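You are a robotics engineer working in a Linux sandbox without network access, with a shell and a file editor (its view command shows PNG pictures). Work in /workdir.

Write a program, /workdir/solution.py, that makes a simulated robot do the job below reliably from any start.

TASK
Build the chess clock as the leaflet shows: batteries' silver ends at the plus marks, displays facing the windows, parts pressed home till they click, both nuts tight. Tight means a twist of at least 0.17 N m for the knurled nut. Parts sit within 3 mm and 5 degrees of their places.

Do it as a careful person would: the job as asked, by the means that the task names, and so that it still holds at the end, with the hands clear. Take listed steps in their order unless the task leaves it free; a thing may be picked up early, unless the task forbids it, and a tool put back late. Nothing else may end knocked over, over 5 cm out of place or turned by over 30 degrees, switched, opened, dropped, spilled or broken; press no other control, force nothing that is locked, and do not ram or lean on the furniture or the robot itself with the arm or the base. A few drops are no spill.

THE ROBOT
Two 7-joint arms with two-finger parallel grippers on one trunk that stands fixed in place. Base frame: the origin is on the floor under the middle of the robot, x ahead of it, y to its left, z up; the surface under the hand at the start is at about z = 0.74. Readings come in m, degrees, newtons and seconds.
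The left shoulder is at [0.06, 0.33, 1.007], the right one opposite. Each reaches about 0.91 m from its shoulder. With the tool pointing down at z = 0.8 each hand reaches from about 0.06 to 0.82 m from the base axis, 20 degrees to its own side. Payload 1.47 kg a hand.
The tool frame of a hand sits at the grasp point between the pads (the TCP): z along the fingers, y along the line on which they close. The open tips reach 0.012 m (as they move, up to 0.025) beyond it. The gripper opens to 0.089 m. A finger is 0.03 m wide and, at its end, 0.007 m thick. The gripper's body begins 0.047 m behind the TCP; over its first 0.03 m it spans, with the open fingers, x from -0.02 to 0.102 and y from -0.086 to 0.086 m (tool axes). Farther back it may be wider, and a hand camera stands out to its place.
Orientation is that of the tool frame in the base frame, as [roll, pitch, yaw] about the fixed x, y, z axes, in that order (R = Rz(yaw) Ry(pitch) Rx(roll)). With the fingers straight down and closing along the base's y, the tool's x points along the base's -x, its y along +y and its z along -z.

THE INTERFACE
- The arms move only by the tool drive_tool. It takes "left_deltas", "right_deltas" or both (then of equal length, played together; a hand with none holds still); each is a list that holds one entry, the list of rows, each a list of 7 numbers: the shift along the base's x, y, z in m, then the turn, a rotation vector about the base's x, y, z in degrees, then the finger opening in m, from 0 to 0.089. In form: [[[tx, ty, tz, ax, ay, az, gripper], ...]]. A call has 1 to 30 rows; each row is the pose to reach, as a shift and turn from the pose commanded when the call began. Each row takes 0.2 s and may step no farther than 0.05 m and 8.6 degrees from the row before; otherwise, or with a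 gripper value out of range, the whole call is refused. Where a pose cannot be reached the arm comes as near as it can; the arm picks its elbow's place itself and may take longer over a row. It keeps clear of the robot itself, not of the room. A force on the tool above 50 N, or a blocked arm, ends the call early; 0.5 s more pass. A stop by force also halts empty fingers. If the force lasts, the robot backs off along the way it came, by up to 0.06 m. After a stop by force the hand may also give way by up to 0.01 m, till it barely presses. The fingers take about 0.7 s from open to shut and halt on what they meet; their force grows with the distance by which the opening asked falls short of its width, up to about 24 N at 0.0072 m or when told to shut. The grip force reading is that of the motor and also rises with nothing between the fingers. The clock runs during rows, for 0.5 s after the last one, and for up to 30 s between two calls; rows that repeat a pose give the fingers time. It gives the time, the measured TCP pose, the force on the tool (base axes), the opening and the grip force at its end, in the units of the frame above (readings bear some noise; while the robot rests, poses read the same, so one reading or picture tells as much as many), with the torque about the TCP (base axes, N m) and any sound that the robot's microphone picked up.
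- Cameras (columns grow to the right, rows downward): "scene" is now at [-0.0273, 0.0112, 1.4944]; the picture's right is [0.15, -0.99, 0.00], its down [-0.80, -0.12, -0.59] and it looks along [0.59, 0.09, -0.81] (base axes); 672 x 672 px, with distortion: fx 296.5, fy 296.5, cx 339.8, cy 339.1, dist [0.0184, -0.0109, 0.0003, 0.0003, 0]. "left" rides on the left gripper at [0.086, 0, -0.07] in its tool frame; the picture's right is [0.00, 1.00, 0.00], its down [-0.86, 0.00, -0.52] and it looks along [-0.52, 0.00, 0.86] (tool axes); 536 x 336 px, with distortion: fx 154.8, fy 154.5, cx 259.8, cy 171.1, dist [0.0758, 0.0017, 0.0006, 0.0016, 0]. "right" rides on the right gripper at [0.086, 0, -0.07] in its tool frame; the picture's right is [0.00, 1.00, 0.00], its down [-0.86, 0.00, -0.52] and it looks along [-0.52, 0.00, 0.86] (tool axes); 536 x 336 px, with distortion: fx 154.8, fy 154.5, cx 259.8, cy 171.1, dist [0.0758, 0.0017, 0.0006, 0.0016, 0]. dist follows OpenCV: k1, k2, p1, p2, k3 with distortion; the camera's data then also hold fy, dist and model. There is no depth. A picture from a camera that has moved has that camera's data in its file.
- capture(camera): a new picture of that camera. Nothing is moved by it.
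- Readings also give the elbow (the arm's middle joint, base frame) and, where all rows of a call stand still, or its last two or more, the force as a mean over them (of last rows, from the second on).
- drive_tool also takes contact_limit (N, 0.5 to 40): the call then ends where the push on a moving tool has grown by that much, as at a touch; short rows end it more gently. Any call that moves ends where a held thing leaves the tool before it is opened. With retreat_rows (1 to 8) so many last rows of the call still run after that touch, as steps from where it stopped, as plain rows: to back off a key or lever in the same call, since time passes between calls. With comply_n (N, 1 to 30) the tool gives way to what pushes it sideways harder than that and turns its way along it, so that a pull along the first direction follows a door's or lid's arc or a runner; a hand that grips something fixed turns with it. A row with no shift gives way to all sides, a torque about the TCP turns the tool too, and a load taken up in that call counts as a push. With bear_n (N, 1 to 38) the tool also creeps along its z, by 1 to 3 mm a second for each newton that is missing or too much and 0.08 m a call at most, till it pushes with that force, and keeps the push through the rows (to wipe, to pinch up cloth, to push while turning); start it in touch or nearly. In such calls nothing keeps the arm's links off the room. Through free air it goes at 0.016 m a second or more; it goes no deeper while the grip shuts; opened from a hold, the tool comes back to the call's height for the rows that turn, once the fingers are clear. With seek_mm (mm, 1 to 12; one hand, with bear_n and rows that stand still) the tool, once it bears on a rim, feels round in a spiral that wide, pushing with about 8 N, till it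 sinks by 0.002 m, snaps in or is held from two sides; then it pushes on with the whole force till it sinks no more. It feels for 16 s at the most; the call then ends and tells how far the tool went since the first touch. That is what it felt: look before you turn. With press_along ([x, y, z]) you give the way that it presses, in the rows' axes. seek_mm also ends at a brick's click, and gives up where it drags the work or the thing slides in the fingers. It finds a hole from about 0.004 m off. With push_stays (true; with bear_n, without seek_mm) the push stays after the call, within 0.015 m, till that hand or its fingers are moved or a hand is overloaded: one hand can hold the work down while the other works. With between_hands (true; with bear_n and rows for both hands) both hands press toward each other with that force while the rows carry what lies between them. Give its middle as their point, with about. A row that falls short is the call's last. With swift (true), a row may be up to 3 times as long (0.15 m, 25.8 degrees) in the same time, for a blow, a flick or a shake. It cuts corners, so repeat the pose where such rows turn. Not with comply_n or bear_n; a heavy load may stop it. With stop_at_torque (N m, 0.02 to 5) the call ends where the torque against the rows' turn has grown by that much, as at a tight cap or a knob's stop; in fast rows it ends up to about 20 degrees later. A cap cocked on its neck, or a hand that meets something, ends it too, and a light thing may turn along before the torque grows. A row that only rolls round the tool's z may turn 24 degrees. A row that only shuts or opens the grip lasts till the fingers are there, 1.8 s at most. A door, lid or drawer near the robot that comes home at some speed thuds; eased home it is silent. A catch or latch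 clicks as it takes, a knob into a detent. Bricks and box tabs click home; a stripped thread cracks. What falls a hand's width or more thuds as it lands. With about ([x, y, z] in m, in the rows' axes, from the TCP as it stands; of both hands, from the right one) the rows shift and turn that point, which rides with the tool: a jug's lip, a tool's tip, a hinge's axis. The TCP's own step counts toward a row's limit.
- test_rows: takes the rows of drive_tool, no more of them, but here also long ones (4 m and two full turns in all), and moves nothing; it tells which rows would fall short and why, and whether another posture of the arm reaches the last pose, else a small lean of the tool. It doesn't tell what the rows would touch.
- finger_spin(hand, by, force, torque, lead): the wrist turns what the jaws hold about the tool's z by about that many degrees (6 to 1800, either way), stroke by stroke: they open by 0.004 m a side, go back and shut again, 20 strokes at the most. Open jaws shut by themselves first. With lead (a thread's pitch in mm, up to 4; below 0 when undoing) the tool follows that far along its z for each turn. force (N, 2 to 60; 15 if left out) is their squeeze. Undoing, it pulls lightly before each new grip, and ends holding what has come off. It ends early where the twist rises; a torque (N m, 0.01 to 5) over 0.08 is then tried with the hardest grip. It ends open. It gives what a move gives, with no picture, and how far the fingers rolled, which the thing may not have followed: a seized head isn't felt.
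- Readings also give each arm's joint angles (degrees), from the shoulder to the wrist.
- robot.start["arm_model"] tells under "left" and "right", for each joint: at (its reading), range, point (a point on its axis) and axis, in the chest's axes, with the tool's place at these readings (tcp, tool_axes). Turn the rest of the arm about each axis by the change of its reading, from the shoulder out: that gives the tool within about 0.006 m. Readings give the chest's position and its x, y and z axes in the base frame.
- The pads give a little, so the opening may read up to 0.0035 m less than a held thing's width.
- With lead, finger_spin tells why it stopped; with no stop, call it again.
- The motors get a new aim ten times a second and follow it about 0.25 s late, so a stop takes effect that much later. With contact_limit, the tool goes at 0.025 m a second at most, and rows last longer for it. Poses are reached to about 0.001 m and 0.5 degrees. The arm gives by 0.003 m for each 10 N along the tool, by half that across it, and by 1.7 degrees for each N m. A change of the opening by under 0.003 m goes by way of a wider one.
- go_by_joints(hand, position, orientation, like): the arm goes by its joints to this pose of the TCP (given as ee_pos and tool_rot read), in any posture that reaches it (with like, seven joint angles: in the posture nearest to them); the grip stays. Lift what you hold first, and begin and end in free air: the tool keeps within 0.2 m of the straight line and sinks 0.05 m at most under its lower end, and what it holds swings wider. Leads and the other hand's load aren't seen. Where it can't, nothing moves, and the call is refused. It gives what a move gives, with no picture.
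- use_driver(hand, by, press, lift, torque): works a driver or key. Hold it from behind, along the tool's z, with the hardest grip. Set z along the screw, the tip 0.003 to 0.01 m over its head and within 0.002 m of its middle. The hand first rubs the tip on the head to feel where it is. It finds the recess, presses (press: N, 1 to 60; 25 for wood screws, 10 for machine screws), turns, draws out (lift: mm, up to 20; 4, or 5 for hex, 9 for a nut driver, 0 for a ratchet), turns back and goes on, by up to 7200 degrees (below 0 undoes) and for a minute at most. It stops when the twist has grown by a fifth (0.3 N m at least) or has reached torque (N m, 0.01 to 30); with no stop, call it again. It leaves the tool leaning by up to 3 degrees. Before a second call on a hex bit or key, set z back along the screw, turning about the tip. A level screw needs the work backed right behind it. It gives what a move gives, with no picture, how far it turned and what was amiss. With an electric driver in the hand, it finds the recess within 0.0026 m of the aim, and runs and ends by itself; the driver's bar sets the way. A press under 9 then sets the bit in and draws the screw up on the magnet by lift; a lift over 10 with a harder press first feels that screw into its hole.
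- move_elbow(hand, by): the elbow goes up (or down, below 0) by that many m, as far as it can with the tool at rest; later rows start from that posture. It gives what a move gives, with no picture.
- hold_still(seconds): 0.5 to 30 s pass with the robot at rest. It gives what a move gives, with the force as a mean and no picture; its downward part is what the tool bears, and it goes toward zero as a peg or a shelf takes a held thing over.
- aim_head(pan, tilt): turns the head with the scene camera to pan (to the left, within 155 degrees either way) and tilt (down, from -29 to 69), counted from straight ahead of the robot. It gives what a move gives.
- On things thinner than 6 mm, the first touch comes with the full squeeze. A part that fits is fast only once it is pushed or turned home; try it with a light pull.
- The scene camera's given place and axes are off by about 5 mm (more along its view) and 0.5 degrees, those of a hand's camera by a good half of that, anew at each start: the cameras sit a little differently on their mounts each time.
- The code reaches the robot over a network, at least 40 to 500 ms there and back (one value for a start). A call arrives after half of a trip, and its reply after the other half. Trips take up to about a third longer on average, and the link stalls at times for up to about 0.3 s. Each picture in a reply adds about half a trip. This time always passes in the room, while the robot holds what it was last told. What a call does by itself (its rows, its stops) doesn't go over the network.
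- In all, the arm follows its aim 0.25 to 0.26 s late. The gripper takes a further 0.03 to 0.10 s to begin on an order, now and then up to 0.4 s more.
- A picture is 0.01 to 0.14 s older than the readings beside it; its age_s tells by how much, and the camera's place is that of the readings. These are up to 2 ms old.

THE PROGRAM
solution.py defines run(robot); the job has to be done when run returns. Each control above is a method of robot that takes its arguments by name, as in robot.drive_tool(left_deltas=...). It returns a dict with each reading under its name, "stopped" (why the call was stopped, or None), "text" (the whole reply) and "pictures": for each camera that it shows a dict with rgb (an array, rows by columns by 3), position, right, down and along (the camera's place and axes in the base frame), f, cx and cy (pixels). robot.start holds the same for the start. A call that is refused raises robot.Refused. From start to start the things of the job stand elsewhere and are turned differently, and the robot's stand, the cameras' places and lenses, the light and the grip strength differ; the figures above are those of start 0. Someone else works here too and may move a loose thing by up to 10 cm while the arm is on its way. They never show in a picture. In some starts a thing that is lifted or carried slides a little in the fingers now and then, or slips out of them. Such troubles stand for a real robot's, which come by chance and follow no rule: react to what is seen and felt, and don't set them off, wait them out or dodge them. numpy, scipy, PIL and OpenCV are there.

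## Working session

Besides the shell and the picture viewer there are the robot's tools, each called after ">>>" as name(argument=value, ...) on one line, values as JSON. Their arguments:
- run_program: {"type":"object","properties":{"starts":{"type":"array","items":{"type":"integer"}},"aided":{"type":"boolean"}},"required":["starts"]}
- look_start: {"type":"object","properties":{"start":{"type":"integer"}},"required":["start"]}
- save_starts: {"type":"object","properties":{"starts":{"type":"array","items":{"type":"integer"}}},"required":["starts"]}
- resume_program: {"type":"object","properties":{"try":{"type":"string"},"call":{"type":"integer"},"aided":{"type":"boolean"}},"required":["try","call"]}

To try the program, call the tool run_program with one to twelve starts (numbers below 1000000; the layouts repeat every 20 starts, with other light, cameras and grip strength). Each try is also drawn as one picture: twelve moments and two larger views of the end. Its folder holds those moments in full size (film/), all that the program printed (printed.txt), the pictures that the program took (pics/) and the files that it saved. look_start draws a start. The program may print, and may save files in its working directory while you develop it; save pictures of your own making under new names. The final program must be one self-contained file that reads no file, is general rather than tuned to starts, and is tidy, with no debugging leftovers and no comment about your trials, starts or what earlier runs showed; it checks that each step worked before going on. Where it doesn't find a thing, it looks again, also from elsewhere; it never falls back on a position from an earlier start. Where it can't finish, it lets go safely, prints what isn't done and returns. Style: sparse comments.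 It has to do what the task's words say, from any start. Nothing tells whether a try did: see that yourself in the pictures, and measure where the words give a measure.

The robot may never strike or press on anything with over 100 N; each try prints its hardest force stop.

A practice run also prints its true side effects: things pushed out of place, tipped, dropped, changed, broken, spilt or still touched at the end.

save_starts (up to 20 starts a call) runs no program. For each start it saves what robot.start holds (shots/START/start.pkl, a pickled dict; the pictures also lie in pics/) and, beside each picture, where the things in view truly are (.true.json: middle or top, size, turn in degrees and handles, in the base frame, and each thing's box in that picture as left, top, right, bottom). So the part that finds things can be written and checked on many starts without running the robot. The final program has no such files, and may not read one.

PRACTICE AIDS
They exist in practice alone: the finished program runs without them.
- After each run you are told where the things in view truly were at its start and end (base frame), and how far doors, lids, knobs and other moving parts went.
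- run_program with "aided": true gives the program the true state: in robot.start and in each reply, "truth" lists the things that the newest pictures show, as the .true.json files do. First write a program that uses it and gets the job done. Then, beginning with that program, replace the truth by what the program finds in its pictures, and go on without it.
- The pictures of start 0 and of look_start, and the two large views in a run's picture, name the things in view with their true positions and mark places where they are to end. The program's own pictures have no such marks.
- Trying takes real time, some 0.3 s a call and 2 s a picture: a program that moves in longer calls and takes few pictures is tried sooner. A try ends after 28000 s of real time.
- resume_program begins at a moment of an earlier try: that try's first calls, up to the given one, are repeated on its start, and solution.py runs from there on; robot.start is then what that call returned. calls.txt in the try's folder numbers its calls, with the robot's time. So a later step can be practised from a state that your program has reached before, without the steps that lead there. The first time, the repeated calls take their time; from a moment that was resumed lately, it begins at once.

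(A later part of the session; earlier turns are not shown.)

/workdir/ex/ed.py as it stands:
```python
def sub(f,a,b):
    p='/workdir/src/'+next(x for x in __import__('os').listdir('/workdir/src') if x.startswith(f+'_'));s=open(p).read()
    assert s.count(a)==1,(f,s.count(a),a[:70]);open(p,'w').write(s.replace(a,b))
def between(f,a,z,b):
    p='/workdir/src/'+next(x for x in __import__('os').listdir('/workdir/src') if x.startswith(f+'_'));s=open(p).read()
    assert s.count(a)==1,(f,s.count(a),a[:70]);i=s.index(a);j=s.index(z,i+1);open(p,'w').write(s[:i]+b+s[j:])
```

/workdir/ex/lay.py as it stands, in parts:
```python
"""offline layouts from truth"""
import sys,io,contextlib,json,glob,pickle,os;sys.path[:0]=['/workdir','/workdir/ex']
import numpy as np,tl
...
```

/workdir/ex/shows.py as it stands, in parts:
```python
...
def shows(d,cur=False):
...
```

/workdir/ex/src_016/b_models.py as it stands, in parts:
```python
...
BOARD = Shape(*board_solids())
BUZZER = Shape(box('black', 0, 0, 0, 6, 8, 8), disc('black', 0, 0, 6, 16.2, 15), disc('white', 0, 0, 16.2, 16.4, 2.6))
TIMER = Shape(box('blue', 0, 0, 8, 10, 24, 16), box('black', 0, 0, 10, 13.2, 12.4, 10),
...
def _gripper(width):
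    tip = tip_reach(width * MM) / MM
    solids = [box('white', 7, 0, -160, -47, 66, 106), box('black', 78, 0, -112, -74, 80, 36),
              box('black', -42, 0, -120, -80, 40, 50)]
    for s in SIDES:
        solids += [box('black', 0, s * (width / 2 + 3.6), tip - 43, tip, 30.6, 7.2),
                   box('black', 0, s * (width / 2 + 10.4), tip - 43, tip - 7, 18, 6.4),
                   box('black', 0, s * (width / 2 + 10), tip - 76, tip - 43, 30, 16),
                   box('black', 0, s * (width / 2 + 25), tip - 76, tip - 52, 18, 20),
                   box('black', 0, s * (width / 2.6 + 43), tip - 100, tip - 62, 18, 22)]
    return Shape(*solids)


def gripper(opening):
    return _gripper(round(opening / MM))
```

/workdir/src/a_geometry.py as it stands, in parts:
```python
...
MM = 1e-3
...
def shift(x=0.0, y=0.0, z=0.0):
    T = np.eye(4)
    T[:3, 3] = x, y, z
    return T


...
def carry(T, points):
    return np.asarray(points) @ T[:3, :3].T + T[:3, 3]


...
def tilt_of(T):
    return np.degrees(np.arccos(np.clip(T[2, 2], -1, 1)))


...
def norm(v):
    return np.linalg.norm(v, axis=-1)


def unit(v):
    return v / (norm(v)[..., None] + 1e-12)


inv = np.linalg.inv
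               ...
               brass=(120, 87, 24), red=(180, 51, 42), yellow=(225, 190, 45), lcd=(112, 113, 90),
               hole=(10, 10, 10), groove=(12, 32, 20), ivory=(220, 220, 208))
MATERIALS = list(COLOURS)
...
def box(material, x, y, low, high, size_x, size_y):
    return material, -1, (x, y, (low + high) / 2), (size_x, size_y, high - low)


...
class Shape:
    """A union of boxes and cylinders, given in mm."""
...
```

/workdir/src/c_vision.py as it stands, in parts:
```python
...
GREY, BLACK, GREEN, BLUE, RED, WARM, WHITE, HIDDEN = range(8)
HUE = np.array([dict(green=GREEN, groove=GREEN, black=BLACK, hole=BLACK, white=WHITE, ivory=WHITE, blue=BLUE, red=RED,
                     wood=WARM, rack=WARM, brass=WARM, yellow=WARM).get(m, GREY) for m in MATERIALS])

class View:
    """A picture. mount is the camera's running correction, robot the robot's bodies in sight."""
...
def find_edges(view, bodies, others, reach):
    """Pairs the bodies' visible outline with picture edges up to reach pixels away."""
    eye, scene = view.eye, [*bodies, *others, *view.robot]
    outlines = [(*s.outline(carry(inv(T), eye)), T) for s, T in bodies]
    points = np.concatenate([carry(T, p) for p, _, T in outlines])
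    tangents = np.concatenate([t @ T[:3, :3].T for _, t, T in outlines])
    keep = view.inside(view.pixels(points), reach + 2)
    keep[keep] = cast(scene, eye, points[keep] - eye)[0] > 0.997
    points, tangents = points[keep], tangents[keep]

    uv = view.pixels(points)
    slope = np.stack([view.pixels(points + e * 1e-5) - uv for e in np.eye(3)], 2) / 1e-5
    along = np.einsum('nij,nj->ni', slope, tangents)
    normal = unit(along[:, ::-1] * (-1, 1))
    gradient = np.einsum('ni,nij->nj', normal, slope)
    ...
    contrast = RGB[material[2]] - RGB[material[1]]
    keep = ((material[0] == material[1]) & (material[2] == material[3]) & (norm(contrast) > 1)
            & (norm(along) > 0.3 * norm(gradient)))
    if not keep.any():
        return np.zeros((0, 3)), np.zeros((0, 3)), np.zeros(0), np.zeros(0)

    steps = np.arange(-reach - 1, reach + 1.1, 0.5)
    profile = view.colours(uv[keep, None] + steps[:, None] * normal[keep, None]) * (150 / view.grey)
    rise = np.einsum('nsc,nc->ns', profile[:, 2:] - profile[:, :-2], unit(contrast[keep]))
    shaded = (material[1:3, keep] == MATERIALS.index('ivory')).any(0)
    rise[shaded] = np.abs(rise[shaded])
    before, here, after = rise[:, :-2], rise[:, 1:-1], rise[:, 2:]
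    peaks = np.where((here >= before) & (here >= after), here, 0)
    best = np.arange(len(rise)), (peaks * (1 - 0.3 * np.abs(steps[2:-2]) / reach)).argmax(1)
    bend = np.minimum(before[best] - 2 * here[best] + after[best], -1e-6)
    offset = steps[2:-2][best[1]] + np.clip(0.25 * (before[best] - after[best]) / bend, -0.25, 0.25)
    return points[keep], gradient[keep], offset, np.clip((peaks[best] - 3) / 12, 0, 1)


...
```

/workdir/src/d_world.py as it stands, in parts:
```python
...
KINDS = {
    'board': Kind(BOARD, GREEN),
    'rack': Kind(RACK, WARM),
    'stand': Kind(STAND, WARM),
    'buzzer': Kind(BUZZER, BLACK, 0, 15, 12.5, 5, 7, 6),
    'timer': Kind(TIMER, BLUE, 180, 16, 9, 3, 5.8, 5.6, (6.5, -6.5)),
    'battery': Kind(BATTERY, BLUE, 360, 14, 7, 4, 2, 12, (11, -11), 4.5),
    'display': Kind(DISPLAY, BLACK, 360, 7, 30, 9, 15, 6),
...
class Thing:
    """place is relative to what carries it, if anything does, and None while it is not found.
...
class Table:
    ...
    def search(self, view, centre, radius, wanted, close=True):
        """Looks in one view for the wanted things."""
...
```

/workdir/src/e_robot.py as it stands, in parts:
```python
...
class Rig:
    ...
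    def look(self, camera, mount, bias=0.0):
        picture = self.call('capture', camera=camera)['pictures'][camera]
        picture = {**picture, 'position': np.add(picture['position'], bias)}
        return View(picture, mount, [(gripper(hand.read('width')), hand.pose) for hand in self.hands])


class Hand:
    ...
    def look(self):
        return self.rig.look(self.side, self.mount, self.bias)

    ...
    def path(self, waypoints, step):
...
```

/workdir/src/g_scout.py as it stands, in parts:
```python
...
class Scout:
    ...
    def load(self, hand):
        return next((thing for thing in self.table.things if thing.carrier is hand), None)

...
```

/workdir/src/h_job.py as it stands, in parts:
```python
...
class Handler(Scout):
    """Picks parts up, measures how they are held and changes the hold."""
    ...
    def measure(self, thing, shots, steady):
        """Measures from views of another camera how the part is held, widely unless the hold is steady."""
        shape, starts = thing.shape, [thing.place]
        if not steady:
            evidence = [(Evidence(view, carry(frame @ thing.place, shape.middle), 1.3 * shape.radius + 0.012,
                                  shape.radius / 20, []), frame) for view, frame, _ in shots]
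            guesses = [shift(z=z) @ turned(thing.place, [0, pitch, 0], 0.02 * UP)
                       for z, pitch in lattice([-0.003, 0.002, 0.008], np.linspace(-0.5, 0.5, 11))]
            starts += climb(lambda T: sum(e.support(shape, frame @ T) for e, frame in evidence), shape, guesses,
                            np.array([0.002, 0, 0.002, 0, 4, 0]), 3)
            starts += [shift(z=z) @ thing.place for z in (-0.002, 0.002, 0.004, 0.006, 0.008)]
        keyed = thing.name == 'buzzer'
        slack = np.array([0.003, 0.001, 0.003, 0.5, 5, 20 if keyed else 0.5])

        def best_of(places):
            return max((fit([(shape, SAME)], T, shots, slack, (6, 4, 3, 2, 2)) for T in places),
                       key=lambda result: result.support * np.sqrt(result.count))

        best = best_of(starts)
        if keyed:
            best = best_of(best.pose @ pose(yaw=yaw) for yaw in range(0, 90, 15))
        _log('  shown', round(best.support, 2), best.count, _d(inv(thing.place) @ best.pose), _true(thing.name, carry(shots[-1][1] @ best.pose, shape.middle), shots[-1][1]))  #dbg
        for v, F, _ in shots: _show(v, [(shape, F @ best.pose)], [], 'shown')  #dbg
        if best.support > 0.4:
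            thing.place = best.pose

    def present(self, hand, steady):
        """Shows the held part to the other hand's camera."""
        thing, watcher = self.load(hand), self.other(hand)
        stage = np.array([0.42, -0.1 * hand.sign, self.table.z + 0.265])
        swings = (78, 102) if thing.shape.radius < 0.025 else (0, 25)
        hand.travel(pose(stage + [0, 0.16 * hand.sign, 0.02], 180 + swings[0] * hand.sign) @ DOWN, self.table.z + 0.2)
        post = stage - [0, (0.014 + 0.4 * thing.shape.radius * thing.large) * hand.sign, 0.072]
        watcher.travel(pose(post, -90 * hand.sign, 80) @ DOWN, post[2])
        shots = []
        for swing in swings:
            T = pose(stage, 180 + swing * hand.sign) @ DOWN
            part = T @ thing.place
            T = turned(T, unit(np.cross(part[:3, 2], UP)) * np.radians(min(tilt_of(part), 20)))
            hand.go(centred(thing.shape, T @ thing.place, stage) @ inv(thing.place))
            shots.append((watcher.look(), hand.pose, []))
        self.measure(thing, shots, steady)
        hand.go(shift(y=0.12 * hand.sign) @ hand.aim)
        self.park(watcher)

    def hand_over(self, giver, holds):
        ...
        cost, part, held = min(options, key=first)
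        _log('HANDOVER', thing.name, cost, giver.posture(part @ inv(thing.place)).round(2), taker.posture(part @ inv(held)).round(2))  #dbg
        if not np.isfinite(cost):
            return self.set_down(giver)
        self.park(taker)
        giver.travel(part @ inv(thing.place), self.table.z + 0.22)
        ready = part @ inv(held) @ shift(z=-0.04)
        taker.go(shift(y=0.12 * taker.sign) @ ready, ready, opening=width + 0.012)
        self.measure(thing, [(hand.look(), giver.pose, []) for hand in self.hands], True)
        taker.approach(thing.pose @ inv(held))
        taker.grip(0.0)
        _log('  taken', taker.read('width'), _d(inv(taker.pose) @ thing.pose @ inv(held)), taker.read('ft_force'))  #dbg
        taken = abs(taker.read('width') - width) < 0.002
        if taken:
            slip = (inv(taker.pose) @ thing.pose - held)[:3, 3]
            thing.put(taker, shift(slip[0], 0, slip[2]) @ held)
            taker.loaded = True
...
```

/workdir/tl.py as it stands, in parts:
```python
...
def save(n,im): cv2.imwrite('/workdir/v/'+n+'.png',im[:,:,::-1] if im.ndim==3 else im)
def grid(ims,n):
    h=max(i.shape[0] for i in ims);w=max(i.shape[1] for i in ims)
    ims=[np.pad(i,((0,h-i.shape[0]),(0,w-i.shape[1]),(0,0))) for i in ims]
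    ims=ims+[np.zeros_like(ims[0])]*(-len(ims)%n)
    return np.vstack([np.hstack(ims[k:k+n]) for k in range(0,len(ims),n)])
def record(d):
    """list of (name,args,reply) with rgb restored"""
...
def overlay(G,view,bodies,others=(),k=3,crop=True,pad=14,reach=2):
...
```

View /workdir/v/a.png

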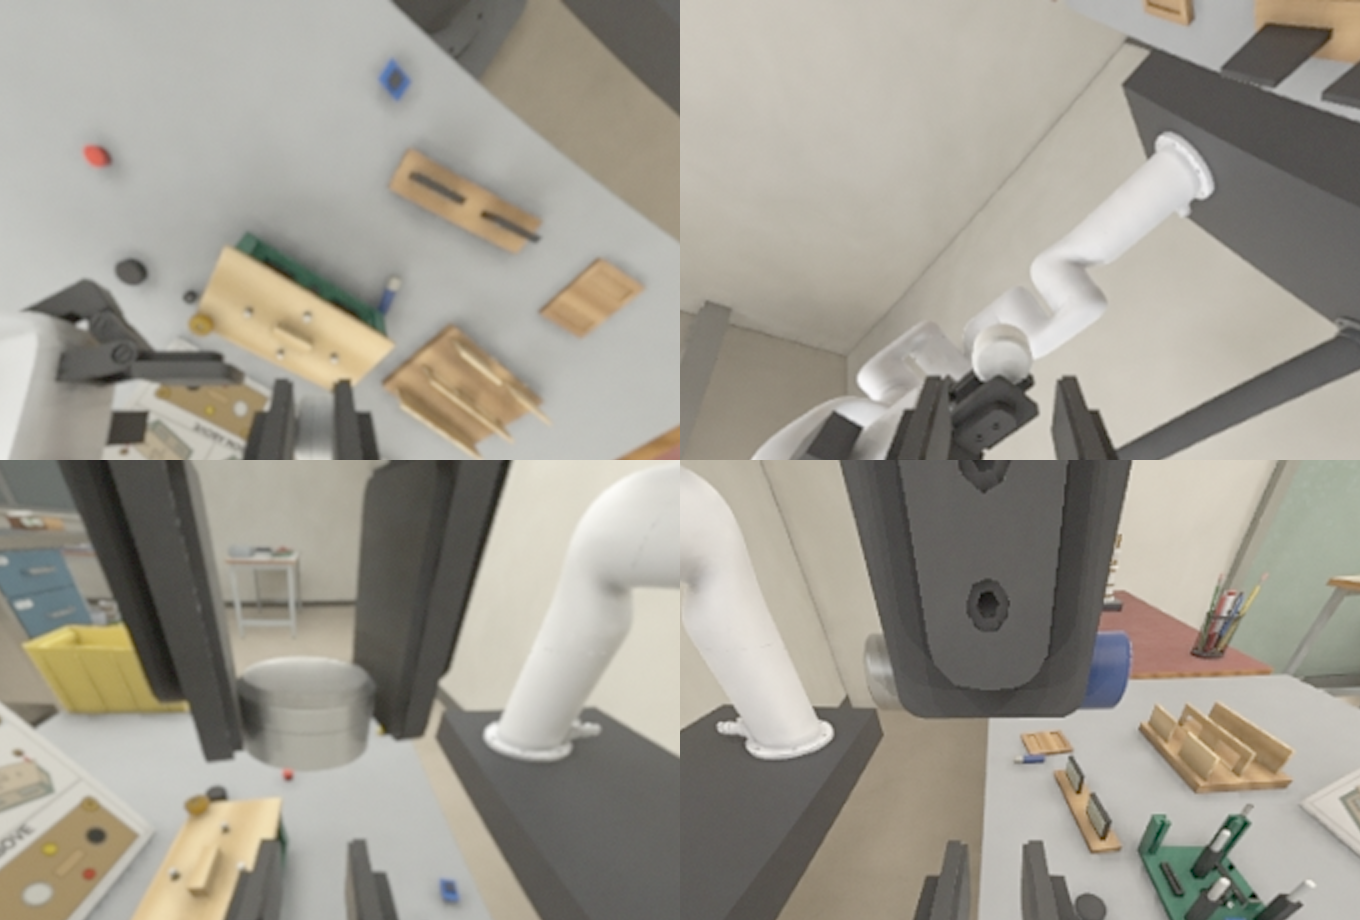

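```bash
cd /workdir && python3 - <<'EOF'
import sys;sys.path[:0]=['/workdir/ex']
from ed import *
sub('d',"7, 4, 2, 12, (11, -11), 4.5)","7, 3, 2, 12, (7, -7), 5)")
sub('a',"tip - 43, tip - 7, 18, 6.4),","tip - 52, tip - 8, 18, 6.4),")
sub('a',"box('black', 0, s * (width / 2 + 10), tip - 76, tip - 43, 30, 16),","box('black', 0, s * (width / 2 + 8), tip - 76, tip - 43, 30, 12),")
sub('a',"(width / 2 + 25), tip - 76, tip - 52, 18, 20),","(width / 2 + 24), tip - 76, tip - 52, 18, 22),")
EOF
export OMP_NUM_THREADS=1; (python3 ex/lay.py 0 5 7 8 > /tmp/a.txt 2>&1 & python3 ex/lay.py 10 11 12 19 > /tmp/b.txt 2>&1; wait); cat /tmp/a.txt /tmp/b.txt
python3 ex/shows.py keep/016/016_start4,keep/016/016_start8,keep/016/016_start16 'shown:(buzzer|red|white)' 150 600 6 260; cp v/a.png v/b.png;  python3 ex/shows.py keep/016/016_start7,keep/016/016_start5 'shown:(batt|short)' 230 700 6 260
```

```text
0 [0.48 0.1 ] 13s batte:7(p4 l8 a0) batte:7(p4 l8 a0) batte:7(p4 l8 a0) batte:7(p4 l8 a0)
5 [ 0.64 -0.1 ] 11s batte:16(p10 l8 a6) batte:7(p4 l8 a0) batte:8(p4 l16 a0) batte:25(p21 l16 a0) nut:inf
7 [ 0.58 -0.05] 13s batte:7(p5 l8 a0) batte:9(p4 l8 a0) batte:9(p3 l26 a0) batte:22(p15 l26 a3)
8 [ 0.54 -0.05] 13s batte:7(p4 l8 a0) batte:7(p4 l8 a0) batte:7(p4 l8 a0) batte:8(p4 l8 a0)
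10 [0.54 0.05] 18s batte:7(p4 l8 a0) batte:7(p5 l8 a0) batte:9(p4 l8 a0) batte:7(p4 l8 a0) red b:9(p0 l36 a0)
11 [ 0.48 -0.05] 17s batte:7(p4 l8 a0) batte:8(p5 l8 a0) batte:8(p4 l16 a0) batte:18(p9 l36 a0)
12 [0.64 0.  ] 11s timer:23(p2 l26 a6) batte:7(p5 l8 a0) batte:7(p4 l8 a0) batte:7(p5 l8 a0) batte:7(p4 l8 a0) long :7(p0 l0 a9) nut:inf
19 [ 0.64 -0.05] 9s batte:7(p4 l8 a0) batte:10(p9 l0 a0) batte:22(p15 l26 a0) batte:8(p4 l16 a0) nut:infTraceback (most recent call last):
  File "<stdin>", line 4, in <module>
  File "/workdir/ex/ed.py", line 3, in sub
    assert s.count(a)==1,(f,s.count(a),a[:70]);open(p,'w').write(s.replace(a,b))
           ^^^^^^^^^^^^^
AssertionError: ('a', 0, 'tip - 43, tip - 7, 18, 6.4),')
```

View /workdir/v/b.png

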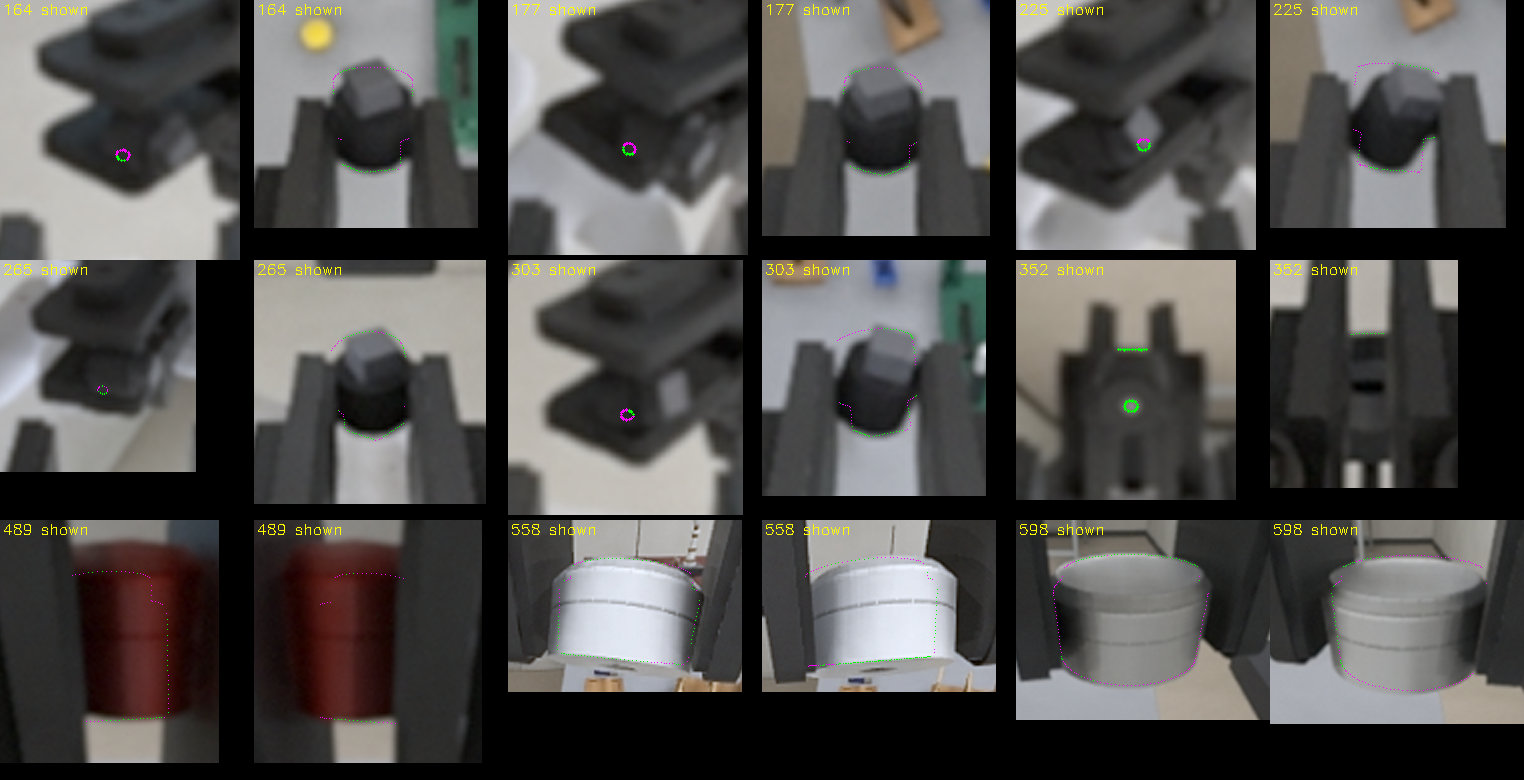

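View /workdir/v/a.png

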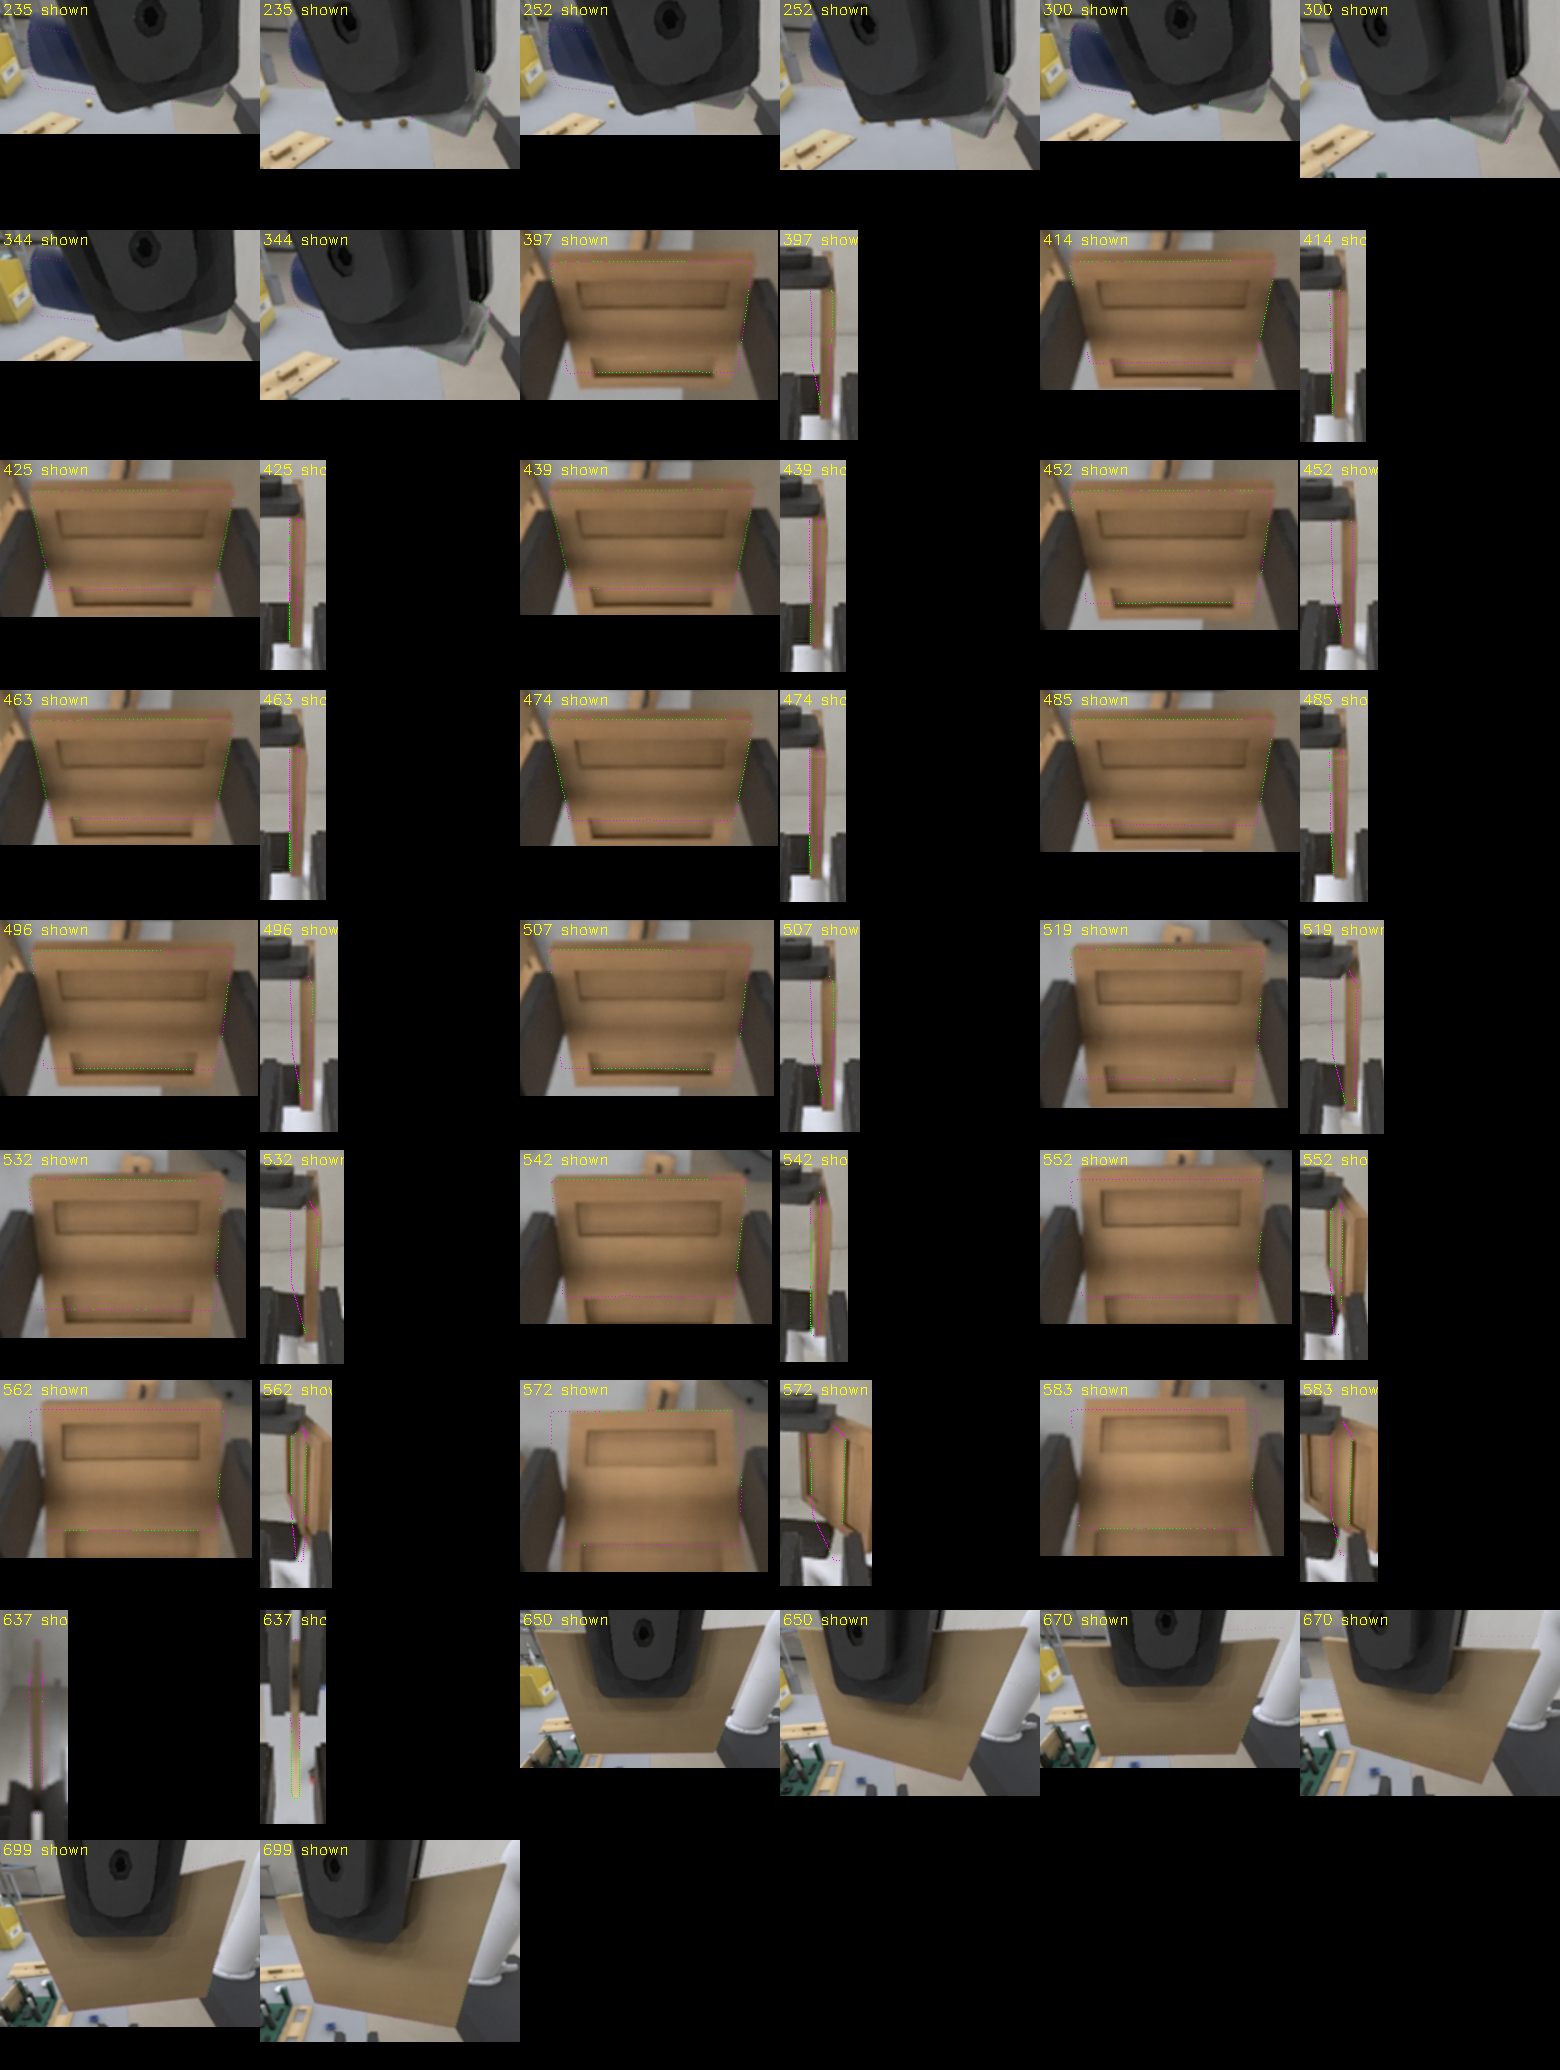

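```bash
cd /workdir && python3 - <<'EOF'
import sys;sys.path[:0]=['/workdir/ex']
from ed import *
sub('b',"tip - 43, tip - 7, 18, 6.4),","tip - 52, tip - 8, 18, 6.4),")
sub('b',"box('black', 0, s * (width / 2 + 10), tip - 76, tip - 43, 30, 16),","box('black', 0, s * (width / 2 + 8), tip - 76, tip - 43, 30, 12),")
sub('b',"(width / 2 + 25), tip - 76, tip - 52, 18, 20),","(width / 2 + 24), tip - 76, tip - 52, 18, 22),")
sub('b',"BUZZER = Shape(box('black', 0, 0, 0, 6, 8, 8)","BUZZER = Shape(box('plug', 0, 0, 0, 6, 8, 8)")
sub('a',"ivory=(220, 220, 208))","ivory=(220, 220, 208), plug=(80, 79, 84))")
sub('c',"black=BLACK, hole=BLACK, white=WHITE, ivory=WHITE, blue=BLUE, red=RED,\n                     wood","black=BLACK, hole=BLACK, plug=BLACK, white=WHITE, ivory=WHITE,\n                     blue=BLUE, red=RED, wood")
sub('c','''    """Pairs the bodies' visible outline with picture edges up to reach pixels away."""
    eye, scene = view.eye, [*bodies, *others, *view.robot]
''','''    """Pairs the bodies' visible outline with picture edges up to reach pixels away.

    Any change of colour will do where the background is unknown (others is None) or a white part may be shaded.
    """
    eye, scene = view.eye, [*bodies, *(others or ()), *view.robot]
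''')
sub('c','''    rise = np.einsum('nsc,nc->ns', profile[:, 2:] - profile[:, :-2], unit(contrast[keep]))
    shaded = (material[1:3, keep] == MATERIALS.index('ivory')).any(0)
    rise[shaded] = np.abs(rise[shaded])
''','''    change = profile[:, 2:] - profile[:, :-2]
    vague = np.isin(material[1:3, keep], [MATERIALS.index('ivory')] + [0] * (others is None)).any(0)
    rise = np.where(vague[:, None], norm(change) - 2, np.einsum('nsc,nc->ns', change, unit(contrast[keep])))
''')
sub('h',"shots.append((watcher.look(), hand.pose, []))","shots.append((watcher.look(), hand.pose, None))")
sub('h',"[(hand.look(), giver.pose, []) for hand in self.hands]","[(hand.look(), giver.pose, None) for hand in self.hands]")
EOF
cat > ex/t_meas.py <<'EOF'
import sys,io,contextlib,pickle,os,time;sys.path[:0]=['/workdir','/workdir/ex']
import glob,numpy as np,tl,cv2
def cases(dirs):
  out=[]
  for d in dirs:
    rec=tl.record(d);f=open(d+'/shows.pkl','rb');S=[]
    try:
        while 1:S.append(pickle.load(f))
    except EOFError:pass
    for i,s in enumerate(S):
        if s[2]=='hold':last=s
        if s[2]=='shown' and S[i-1][2]=='shown' and S[i-1][0]==s[0]:
            name,T=last[6][0];k=int(np.argmin([np.linalg.norm(R[:3,3]-T[:3,3]) for w,R in last[5]]));place=np.linalg.inv(last[5][k][1])@T
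            shots=[(list(rec[x[1]][2]['pictures'].values())[0],x[3],x[4],x[5],x[5][k][1]) for x in(S[i-1],s,last)]
            tr=[t for t in rec[s[1]][2].get('truth',[]) if name.split()[-1] in t['name'] and 'centre' in t]
            if tr:
                t=min(tr,key=lambda t:np.linalg.norm(t['centre']-s[6][0][1][:3,3]))
                if np.linalg.norm(t['centre']-s[6][0][1][:3,3])<.06:out.append((d.split('start')[1],s[0],name,place,shots,t,last[7],s[1]-S[i-1][1]==1))
  return out
if __name__=='__main__':
  if not os.path.exists('ex/meas.pkl'):pickle.dump(cases(sorted(glob.glob('keep/01[6-9]/*'))),open('ex/meas.pkl','wb'))
  exec(tl.src());G=globals();np.set_printoptions(precision=1,suppress=True);import re;ims=[];E=[]
  for j,(s,n,name,place,shots,t,others,ho) in enumerate(pickle.load(open('ex/meas.pkl','rb'))):
    if not re.search(sys.argv[1],f'{s}/{n}:{name}') or ho or j%2!=int(sys.argv[2])%2 and int(sys.argv[2])<2:continue
    sh=[]
    for p,given,mount,rob,F in shots:
        v=View(p,mount,[(gripper(w),T) for w,T in rob]);v.given=given;sh.append((v,F,None))
    th=Thing(name,None,place);o=io.StringIO();t0=time.time()
    if len(sys.argv)>3:sh=[(*sh[2][:2],[(KINDS[k].shape,T) for k,T in others])]+sh[:2]
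    else:sh=sh[:2]
    with contextlib.redirect_stdout(o):Handler.measure(None,th,sh,name=='buzzer')
    F=sh[-1][1];err=lambda P:(t['centre']-carry(F@P,th.shape.middle))@F[:3,:3]/MM
    e=err(th.place);E.append(norm(e));sup=o.getvalue().split()[2:4]
    if norm(e)>1.5 or norm(err(place))>2.5 or float(sup[0])<.6:
        print(s,n,name,*sup,'prior',err(place),'now',e,'tilt',round(tilt_of(F@th.place)),t['tilt'],f'{time.time()-t0:.0f}s')
        ims+=[cv2.resize(tl.overlay(G,v,[(th.shape,F@th.place)],o_,k=3),(190,150)) for v,F,o_ in sh[-2:]]
  print(len(E),'median',np.median(E).round(2))
  if ims:tl.save('m'+sys.argv[2],tl.grid(ims,8))
EOF
cat > ex/two <<'EOF'
#!/bin/bash
# two SCRIPT ARG [more]: runs halves 0 and 1 in parallel
export OMP_NUM_THREADS=1; s=$1; a=$2; shift; shift
python3 $s "$a" 0 $* > /tmp/a.txt 2>&1 & python3 $s "$a" 1 $* > /tmp/b.txt 2>&1; wait; cat /tmp/a.txt /tmp/b.txt
EOF
chmod +x ex/two; python3 ex/t_meas.py xxx 0 2>/dev/null; ex/two ex/t_meas.py .
```

```text
0 median nan
12 123 timer 0.48 271 prior [ 0.9  0.4 -0. ] now [-0.5 -1.2  0.6] tilt 1 7 4s
12 271 battery 0.96 329 prior [ 0.2 -0.3 -0.3] now [-0.8  0.4 -1.5] tilt 1 58 3s
16 558 white button 0.53 245 prior [ 1.3  0.6 -0.4] now [-1.1  0.1  0.2] tilt 26 29 4s
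16 662 black button 0.95 229 prior [-3.4  1.4  3.5] now [-0.8  0.2 -0.5] tilt 2 1 4s
4 429 battery 0.65 175 prior [-0.   0.3  0.1] now [-1.2  1.1 -0.1] tilt 1 1 3s
5 670 short panel 0.79 281 prior [-2.3  0.2  6.2] now [0.1 0.3 0.1] tilt 0 1 2s
7 252 battery 0.25 138 prior [-0.   0.6 -3.3] now [-0.   0.6 -3.3] tilt 0 11 3s
7 344 battery 0.52 138 prior [-0.9  0.5 -1.4] now [-0.7 -0.3 -0.6] tilt 8 10 4s
8 489 red button 0.47 119 prior [  0.8  -1.2 -23.7] now [-5.3 -0.9 -2. ] tilt 19 0 3s
22 median 0.85
11 297 white button 0.57 269 prior [-0.8  0.3  1. ] now [-0.9  0.9 -0.4] tilt 20 32 3s
12 143 timer 0.53 276 prior [1.1 0.4 0.4] now [-0.4 -0.7  0.4] tilt 1 7 4s
16 598 white button 0.59 281 prior [-1.7  0.7 -1.3] now [-0.6 -0.3  0.1] tilt 2 0 4s
5 650 short panel 0.78 281 prior [-2.3 -1.1 -0.7] now [-0.1 -0.4 -0.6] tilt 1 0 2s
5 699 short panel 0.84 282 prior [-4.9 -0.5  4.7] now [-0.4 -0.3  0.7] tilt 7 8 2s
7 163 battery 0.84 123 prior [-1.   0.  -0.3] now [-0.9  1.1 -0.7] tilt 0 1 3s
7 235 battery 0.36 148 prior [-0.4  0.4 -2.1] now [-0.4  0.4 -2.1] tilt 0 10 3s
7 300 battery 0.49 172 prior [-1.2  0.5 -1.5] now [-0.5 -0.5 -0.8] tilt 8 10 3s
9 289 window panel 0.8 493 prior [-4.4  0.2 -5.9] now [-0.4  0.6  0.3] tilt 13 13 4s
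23 median 0.91
```

```bash
cd /workdir && python3 -c "
import cv2,numpy as np
cv2.imwrite('v/a.png',np.vstack([cv2.imread('v/m0.png'),cv2.imread('v/m1.png')]))"; ./sl 016 8 468 530 170 | grep -v "settled\|resolve" | head -30; python3 ex/slides.py keep/016/* keep/014/* 2>&1 | tail -30 | cut -c1-200
```

```text
[468] verify yellow button 0.95 134 0.2
[468] DONE yellow button board 533.09 -51.59 740.05 0.00 0.00 -0.62 true-est [-29.5 -51.4 0.5]
[468] PLAN red button 1.43 ('right', 0.033, ([ 0.68, -0.17, 0.77, 300.47, -0. , -0. ]), '0.00 0.00 29.00 -0.00 -180.00 -0.00') 
[474] between True 0.83 138 0.32 0.08 -0.00
[475] gripped red button 0.0168 [ 0.2236 -0.1956 0.2918] [0.6, -0.2, 0.2]
[477] hold red button 0.62 103 [-0. -0. 0.1] [ 0. -0.01 0. ] true-est [0.5 0. 0.4]
[477] onward True 0.0 False
[480] hold red button 0.19 69 [-0.7 1. -0.1] [0. 0. 0.] true-est [ 1.1 -0.8 -24.1]
The red button: it has moved in the fingers.
[480] TROUBLE red button it has moved in the fingers
[482] hold red button 0.01 73 [-0.1 1. 0. ] [0. 0. 0.] true-est [ 0.8 -0.8 -23.6]
[489] shown 0.41 118 -10.50 -0.74 19.24 -0.05 -15.21 -0.01 true-est [-11.9 0.5 -4.7]
[494] onward False inf False
[494] SETDOWN red button [ 0.3639 -0.2104 0.7401] 0.0
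 [497] r {cl: 2.5} F[0.2, -0.4, 1.7] w0.0165 r9: CONTACT
[509] FOUND red button [ 0.4138 -0.1965 0.7481] 0 true-est [ 0.2 0.5 -0.1]
[509] PLAN red button 0.99 ('right', 0.033, ([ 0.41, -0.2 , 0.77, 183.87, -0. , 0. ]), '0.00 0.00 29.00 -0.00 -180.00 -0.00') 
[515] between True 0.9 137 -0.33 -0.11 -0.00
[516] gripped red button 0.0171 [0.3327 0.0112 0.1828] [-0.7, -0.2, -0.4]
[518] hold red button 0.73 89 [-0.3 0.4 0.1] [-0. -0.02 -0. ] true-est [ 0.4 -0.1 0.5]
[518] onward True 0.1 False
[520] hold red button 0.74 65 [-0.1 0.4 0. ] [-0. -0.01 -0. ] true-est [ 1. -0.2 0.1]
 [522] r seek F[0.2, 0.8, 0.1] w0.0171 went: [-0.0006, -0.0001, -0.001] | heard: snap | r3: sank; the commanded pose is now the measured one
[522] seek 0.53 0.03 0.60 0.40 0.07 -0.48
[525] verify red button 1.0 134 0.3
[525] DONE red button board 532.70 -51.67 740.05 0.00 0.00 -0.71 true-est [0.3 0.3 0.5]
The clock is built.
start1 carried 365s 555:batter[-1.1  0.3 -1.3] tilt2
start11 carried 373s 324:large [ 0.6 -0.4  5.6] tilt4 332:DROP(t=1085,carried 190) 392:large [ 0.2 -0.5 -2.1] tilt7 563:top pa[30.   0.6 38.5] tilt0
start12 carried 400s 236:DROP(t=692,carried 293)
start13 carried 348s 248:window[-1.4 -0.2 -0.9] tilt1 493:top pa[30.5  1.1 37.9] tilt0
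start16 carried 273s 484:knurle[ 46.5  -2.7 -10. ] tilt1 652:large [-1.1  0.4  4.3] tilt1 748:small [ 16.5  -0.8 -24.5] tilt45 759:top pa[-30.3  -1.3  37.6] tilt0 886:top pa[29.8  1.7 38.8] tilt0
start19 carried 0s
start2 carried 387s 487:top pa[31.3 -0.5 39.5] tilt0
start4 carried 480s 312:buzzer[ 2.1 -0.8 -1.2] tilt151
start5 carried 336s 655:short [0.7 0.6 6.6] tilt2 692:short [-2.9 -0.7 -2.6] tilt8 722:short [-1.7  0.2 -1.8] tilt15
start7 carried 699s 228:batter[-0.5  0.3 -2.3] tilt11 664:top pa[30.   2.3 39. ] tilt0
start8 carried 409s 103:DROP(t=267,carried 35) 343:DROP(t=837,carried 284) 480:top pa[27.4 -0.3 38.6] tilt0 482:small [-28.4   0.1 -62.6] tilt0 520:top pa[29.3  0.2 38.6] tilt0
start9 carried 288s 111:buzzer[-1.1 -0.4  1.2] tilt0 282:window[-3.8  0.3 -5.7] tilt14
start1 carried 79s
start12 carried 64s
start13 carried 433s 307:window[-0.4 -0.2  1.7] tilt2 393:top pa[-0.8  0.6  3. ] tilt0 543:top pa[29.9  0.6 33.5] tilt0
start16 carried 97s
start19 carried 365s 209:window[-0.8  0.5 -1.9] tilt3 212:window[-3.4  0.4 -7.2] tilt19 294:window[-1.2 -0.3 -1.1] tilt20
start2 carried 316s 248:window[-3.9 -0.  -7.9] tilt19
start3 carried 356s 352:knurle[-0.1 -0.3  3.4] tilt0 438:top pa[29.7 -0.5 32.3] tilt0
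start4 carried 37s
start5 carried 86s 337:DROP(t=657,carried 86)
start7 carried 6s
start8 carried 145s 68:buzzer[ 0.  -0.3  2.3] tilt0 210:DROP(t=481,carried 145)
start9 carried 343s 201:displa[-0.1 -0.1  7.9] tilt1 253:window[-4.6 -0.7 -8.9] tilt19
```

View /workdir/v/a.png

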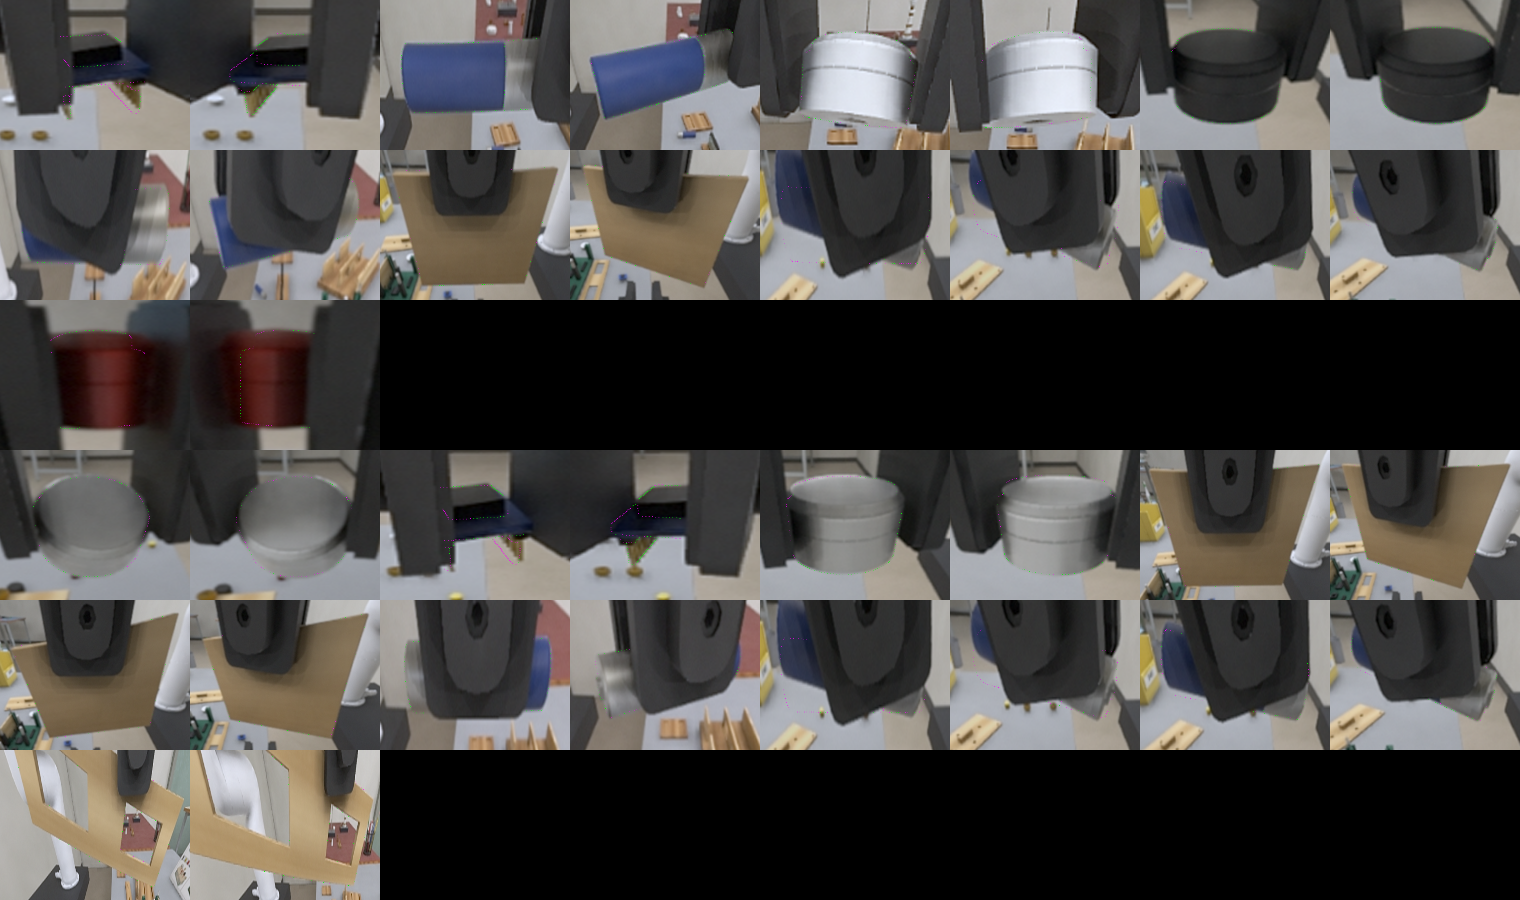

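```bash
cd /workdir && python3 - <<'EOF'
import sys;sys.path[:0]=['/workdir/ex']
from ed import *
sub('h',"            starts += [shift(z=z) @ thing.place for z in (-0.002, 0.002, 0.004, 0.006, 0.008)]\n",
"            starts += [shift(z=z) @ thing.place for z in np.arange(-0.027, 0.009, 0.0025)] + guesses[3:8]\n")
EOF
ex/two ex/t_meas.py . | grep -v "short\|window\|black"; echo; ex/two ex/t_meas.py . own | grep -v "short\|window\|black"
```

```text
12 123 timer 0.48 271 prior [ 0.9  0.4 -0. ] now [-0.5 -1.2  0.6] tilt 1 7 5s
12 271 battery 0.96 329 prior [ 0.2 -0.3 -0.3] now [-0.8  0.4 -1.5] tilt 2 58 4s
16 558 white button 0.53 245 prior [ 1.3  0.6 -0.4] now [-1.1  0.1  0.2] tilt 26 29 4s
4 429 battery 0.67 172 prior [-0.   0.3  0.1] now [-1.2  1.   0. ] tilt 0 1 3s
7 252 battery 0.9 134 prior [-0.   0.6 -3.3] now [-0.1 -0.6 -0.7] tilt 11 11 4s
8 489 red button 0.54 142 prior [  0.8  -1.2 -23.7] now [-4.  -1.1 -0.7] tilt 0 0 5s
22 median 0.77
11 297 white button 0.55 270 prior [-0.8  0.3  1. ] now [-0.9  0.9 -0.4] tilt 20 32 4s
12 143 timer 0.53 276 prior [1.1 0.4 0.4] now [-0.4 -0.7  0.4] tilt 1 7 5s
7 163 battery 0.85 123 prior [-1.   0.  -0.3] now [-0.9  1.1 -0.7] tilt 0 1 4s
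7 300 battery 0.49 172 prior [-1.2  0.5 -1.5] now [-0.5 -0.5 -0.8] tilt 8 10 4s
23 median 0.91

12 123 timer 0.42 457 prior [ 0.9  0.4 -0. ] now [-3.5  0.1  4.9] tilt 5 7 12s
12 271 battery 0.82 457 prior [ 0.2 -0.3 -0.3] now [-0.7  0.1 -1.4] tilt 2 58 8s
16 558 white button 0.48 381 prior [ 1.3  0.6 -0.4] now [ 0.4 -0.1  1.5] tilt 17 29 10s
4 429 battery 0.49 273 prior [-0.   0.3  0.1] now [-0.9  0.7  0.1] tilt 0 1 6s
4 733 battery 0.59 258 prior [ 0.6  0.3 -0.6] now [-0.1 -0.1 -0.3] tilt 0 2 8s
7 252 battery 0.67 290 prior [-0.   0.6 -3.3] now [ 0.1 -0.  -0.5] tilt 11 11 6s
8 489 red button 0.35 245 prior [  0.8  -1.2 -23.7] now [  0.8  -1.2 -23.7] tilt 0 0 7s
22 median 0.77
11 297 white button 0.43 387 prior [-0.8  0.3  1. ] now [-0.8  0.8 -0.1] tilt 16 32 11s
12 143 timer 0.43 474 prior [1.1 0.4 0.4] now [1.  0.  0.6] tilt 1 7 12s
16 598 white button 0.54 413 prior [-1.7  0.7 -1.3] now [-1.8 -0.6 -0.3] tilt 0 0 10s
7 235 battery 0.59 260 prior [-0.4  0.4 -2.1] now [ 0.  -0.1  0.5] tilt 11 10 6s
7 300 battery 0.59 298 prior [-1.2  0.5 -1.5] now [-0.   0.  -0.2] tilt 10 10 6s
23 median 0.85
```

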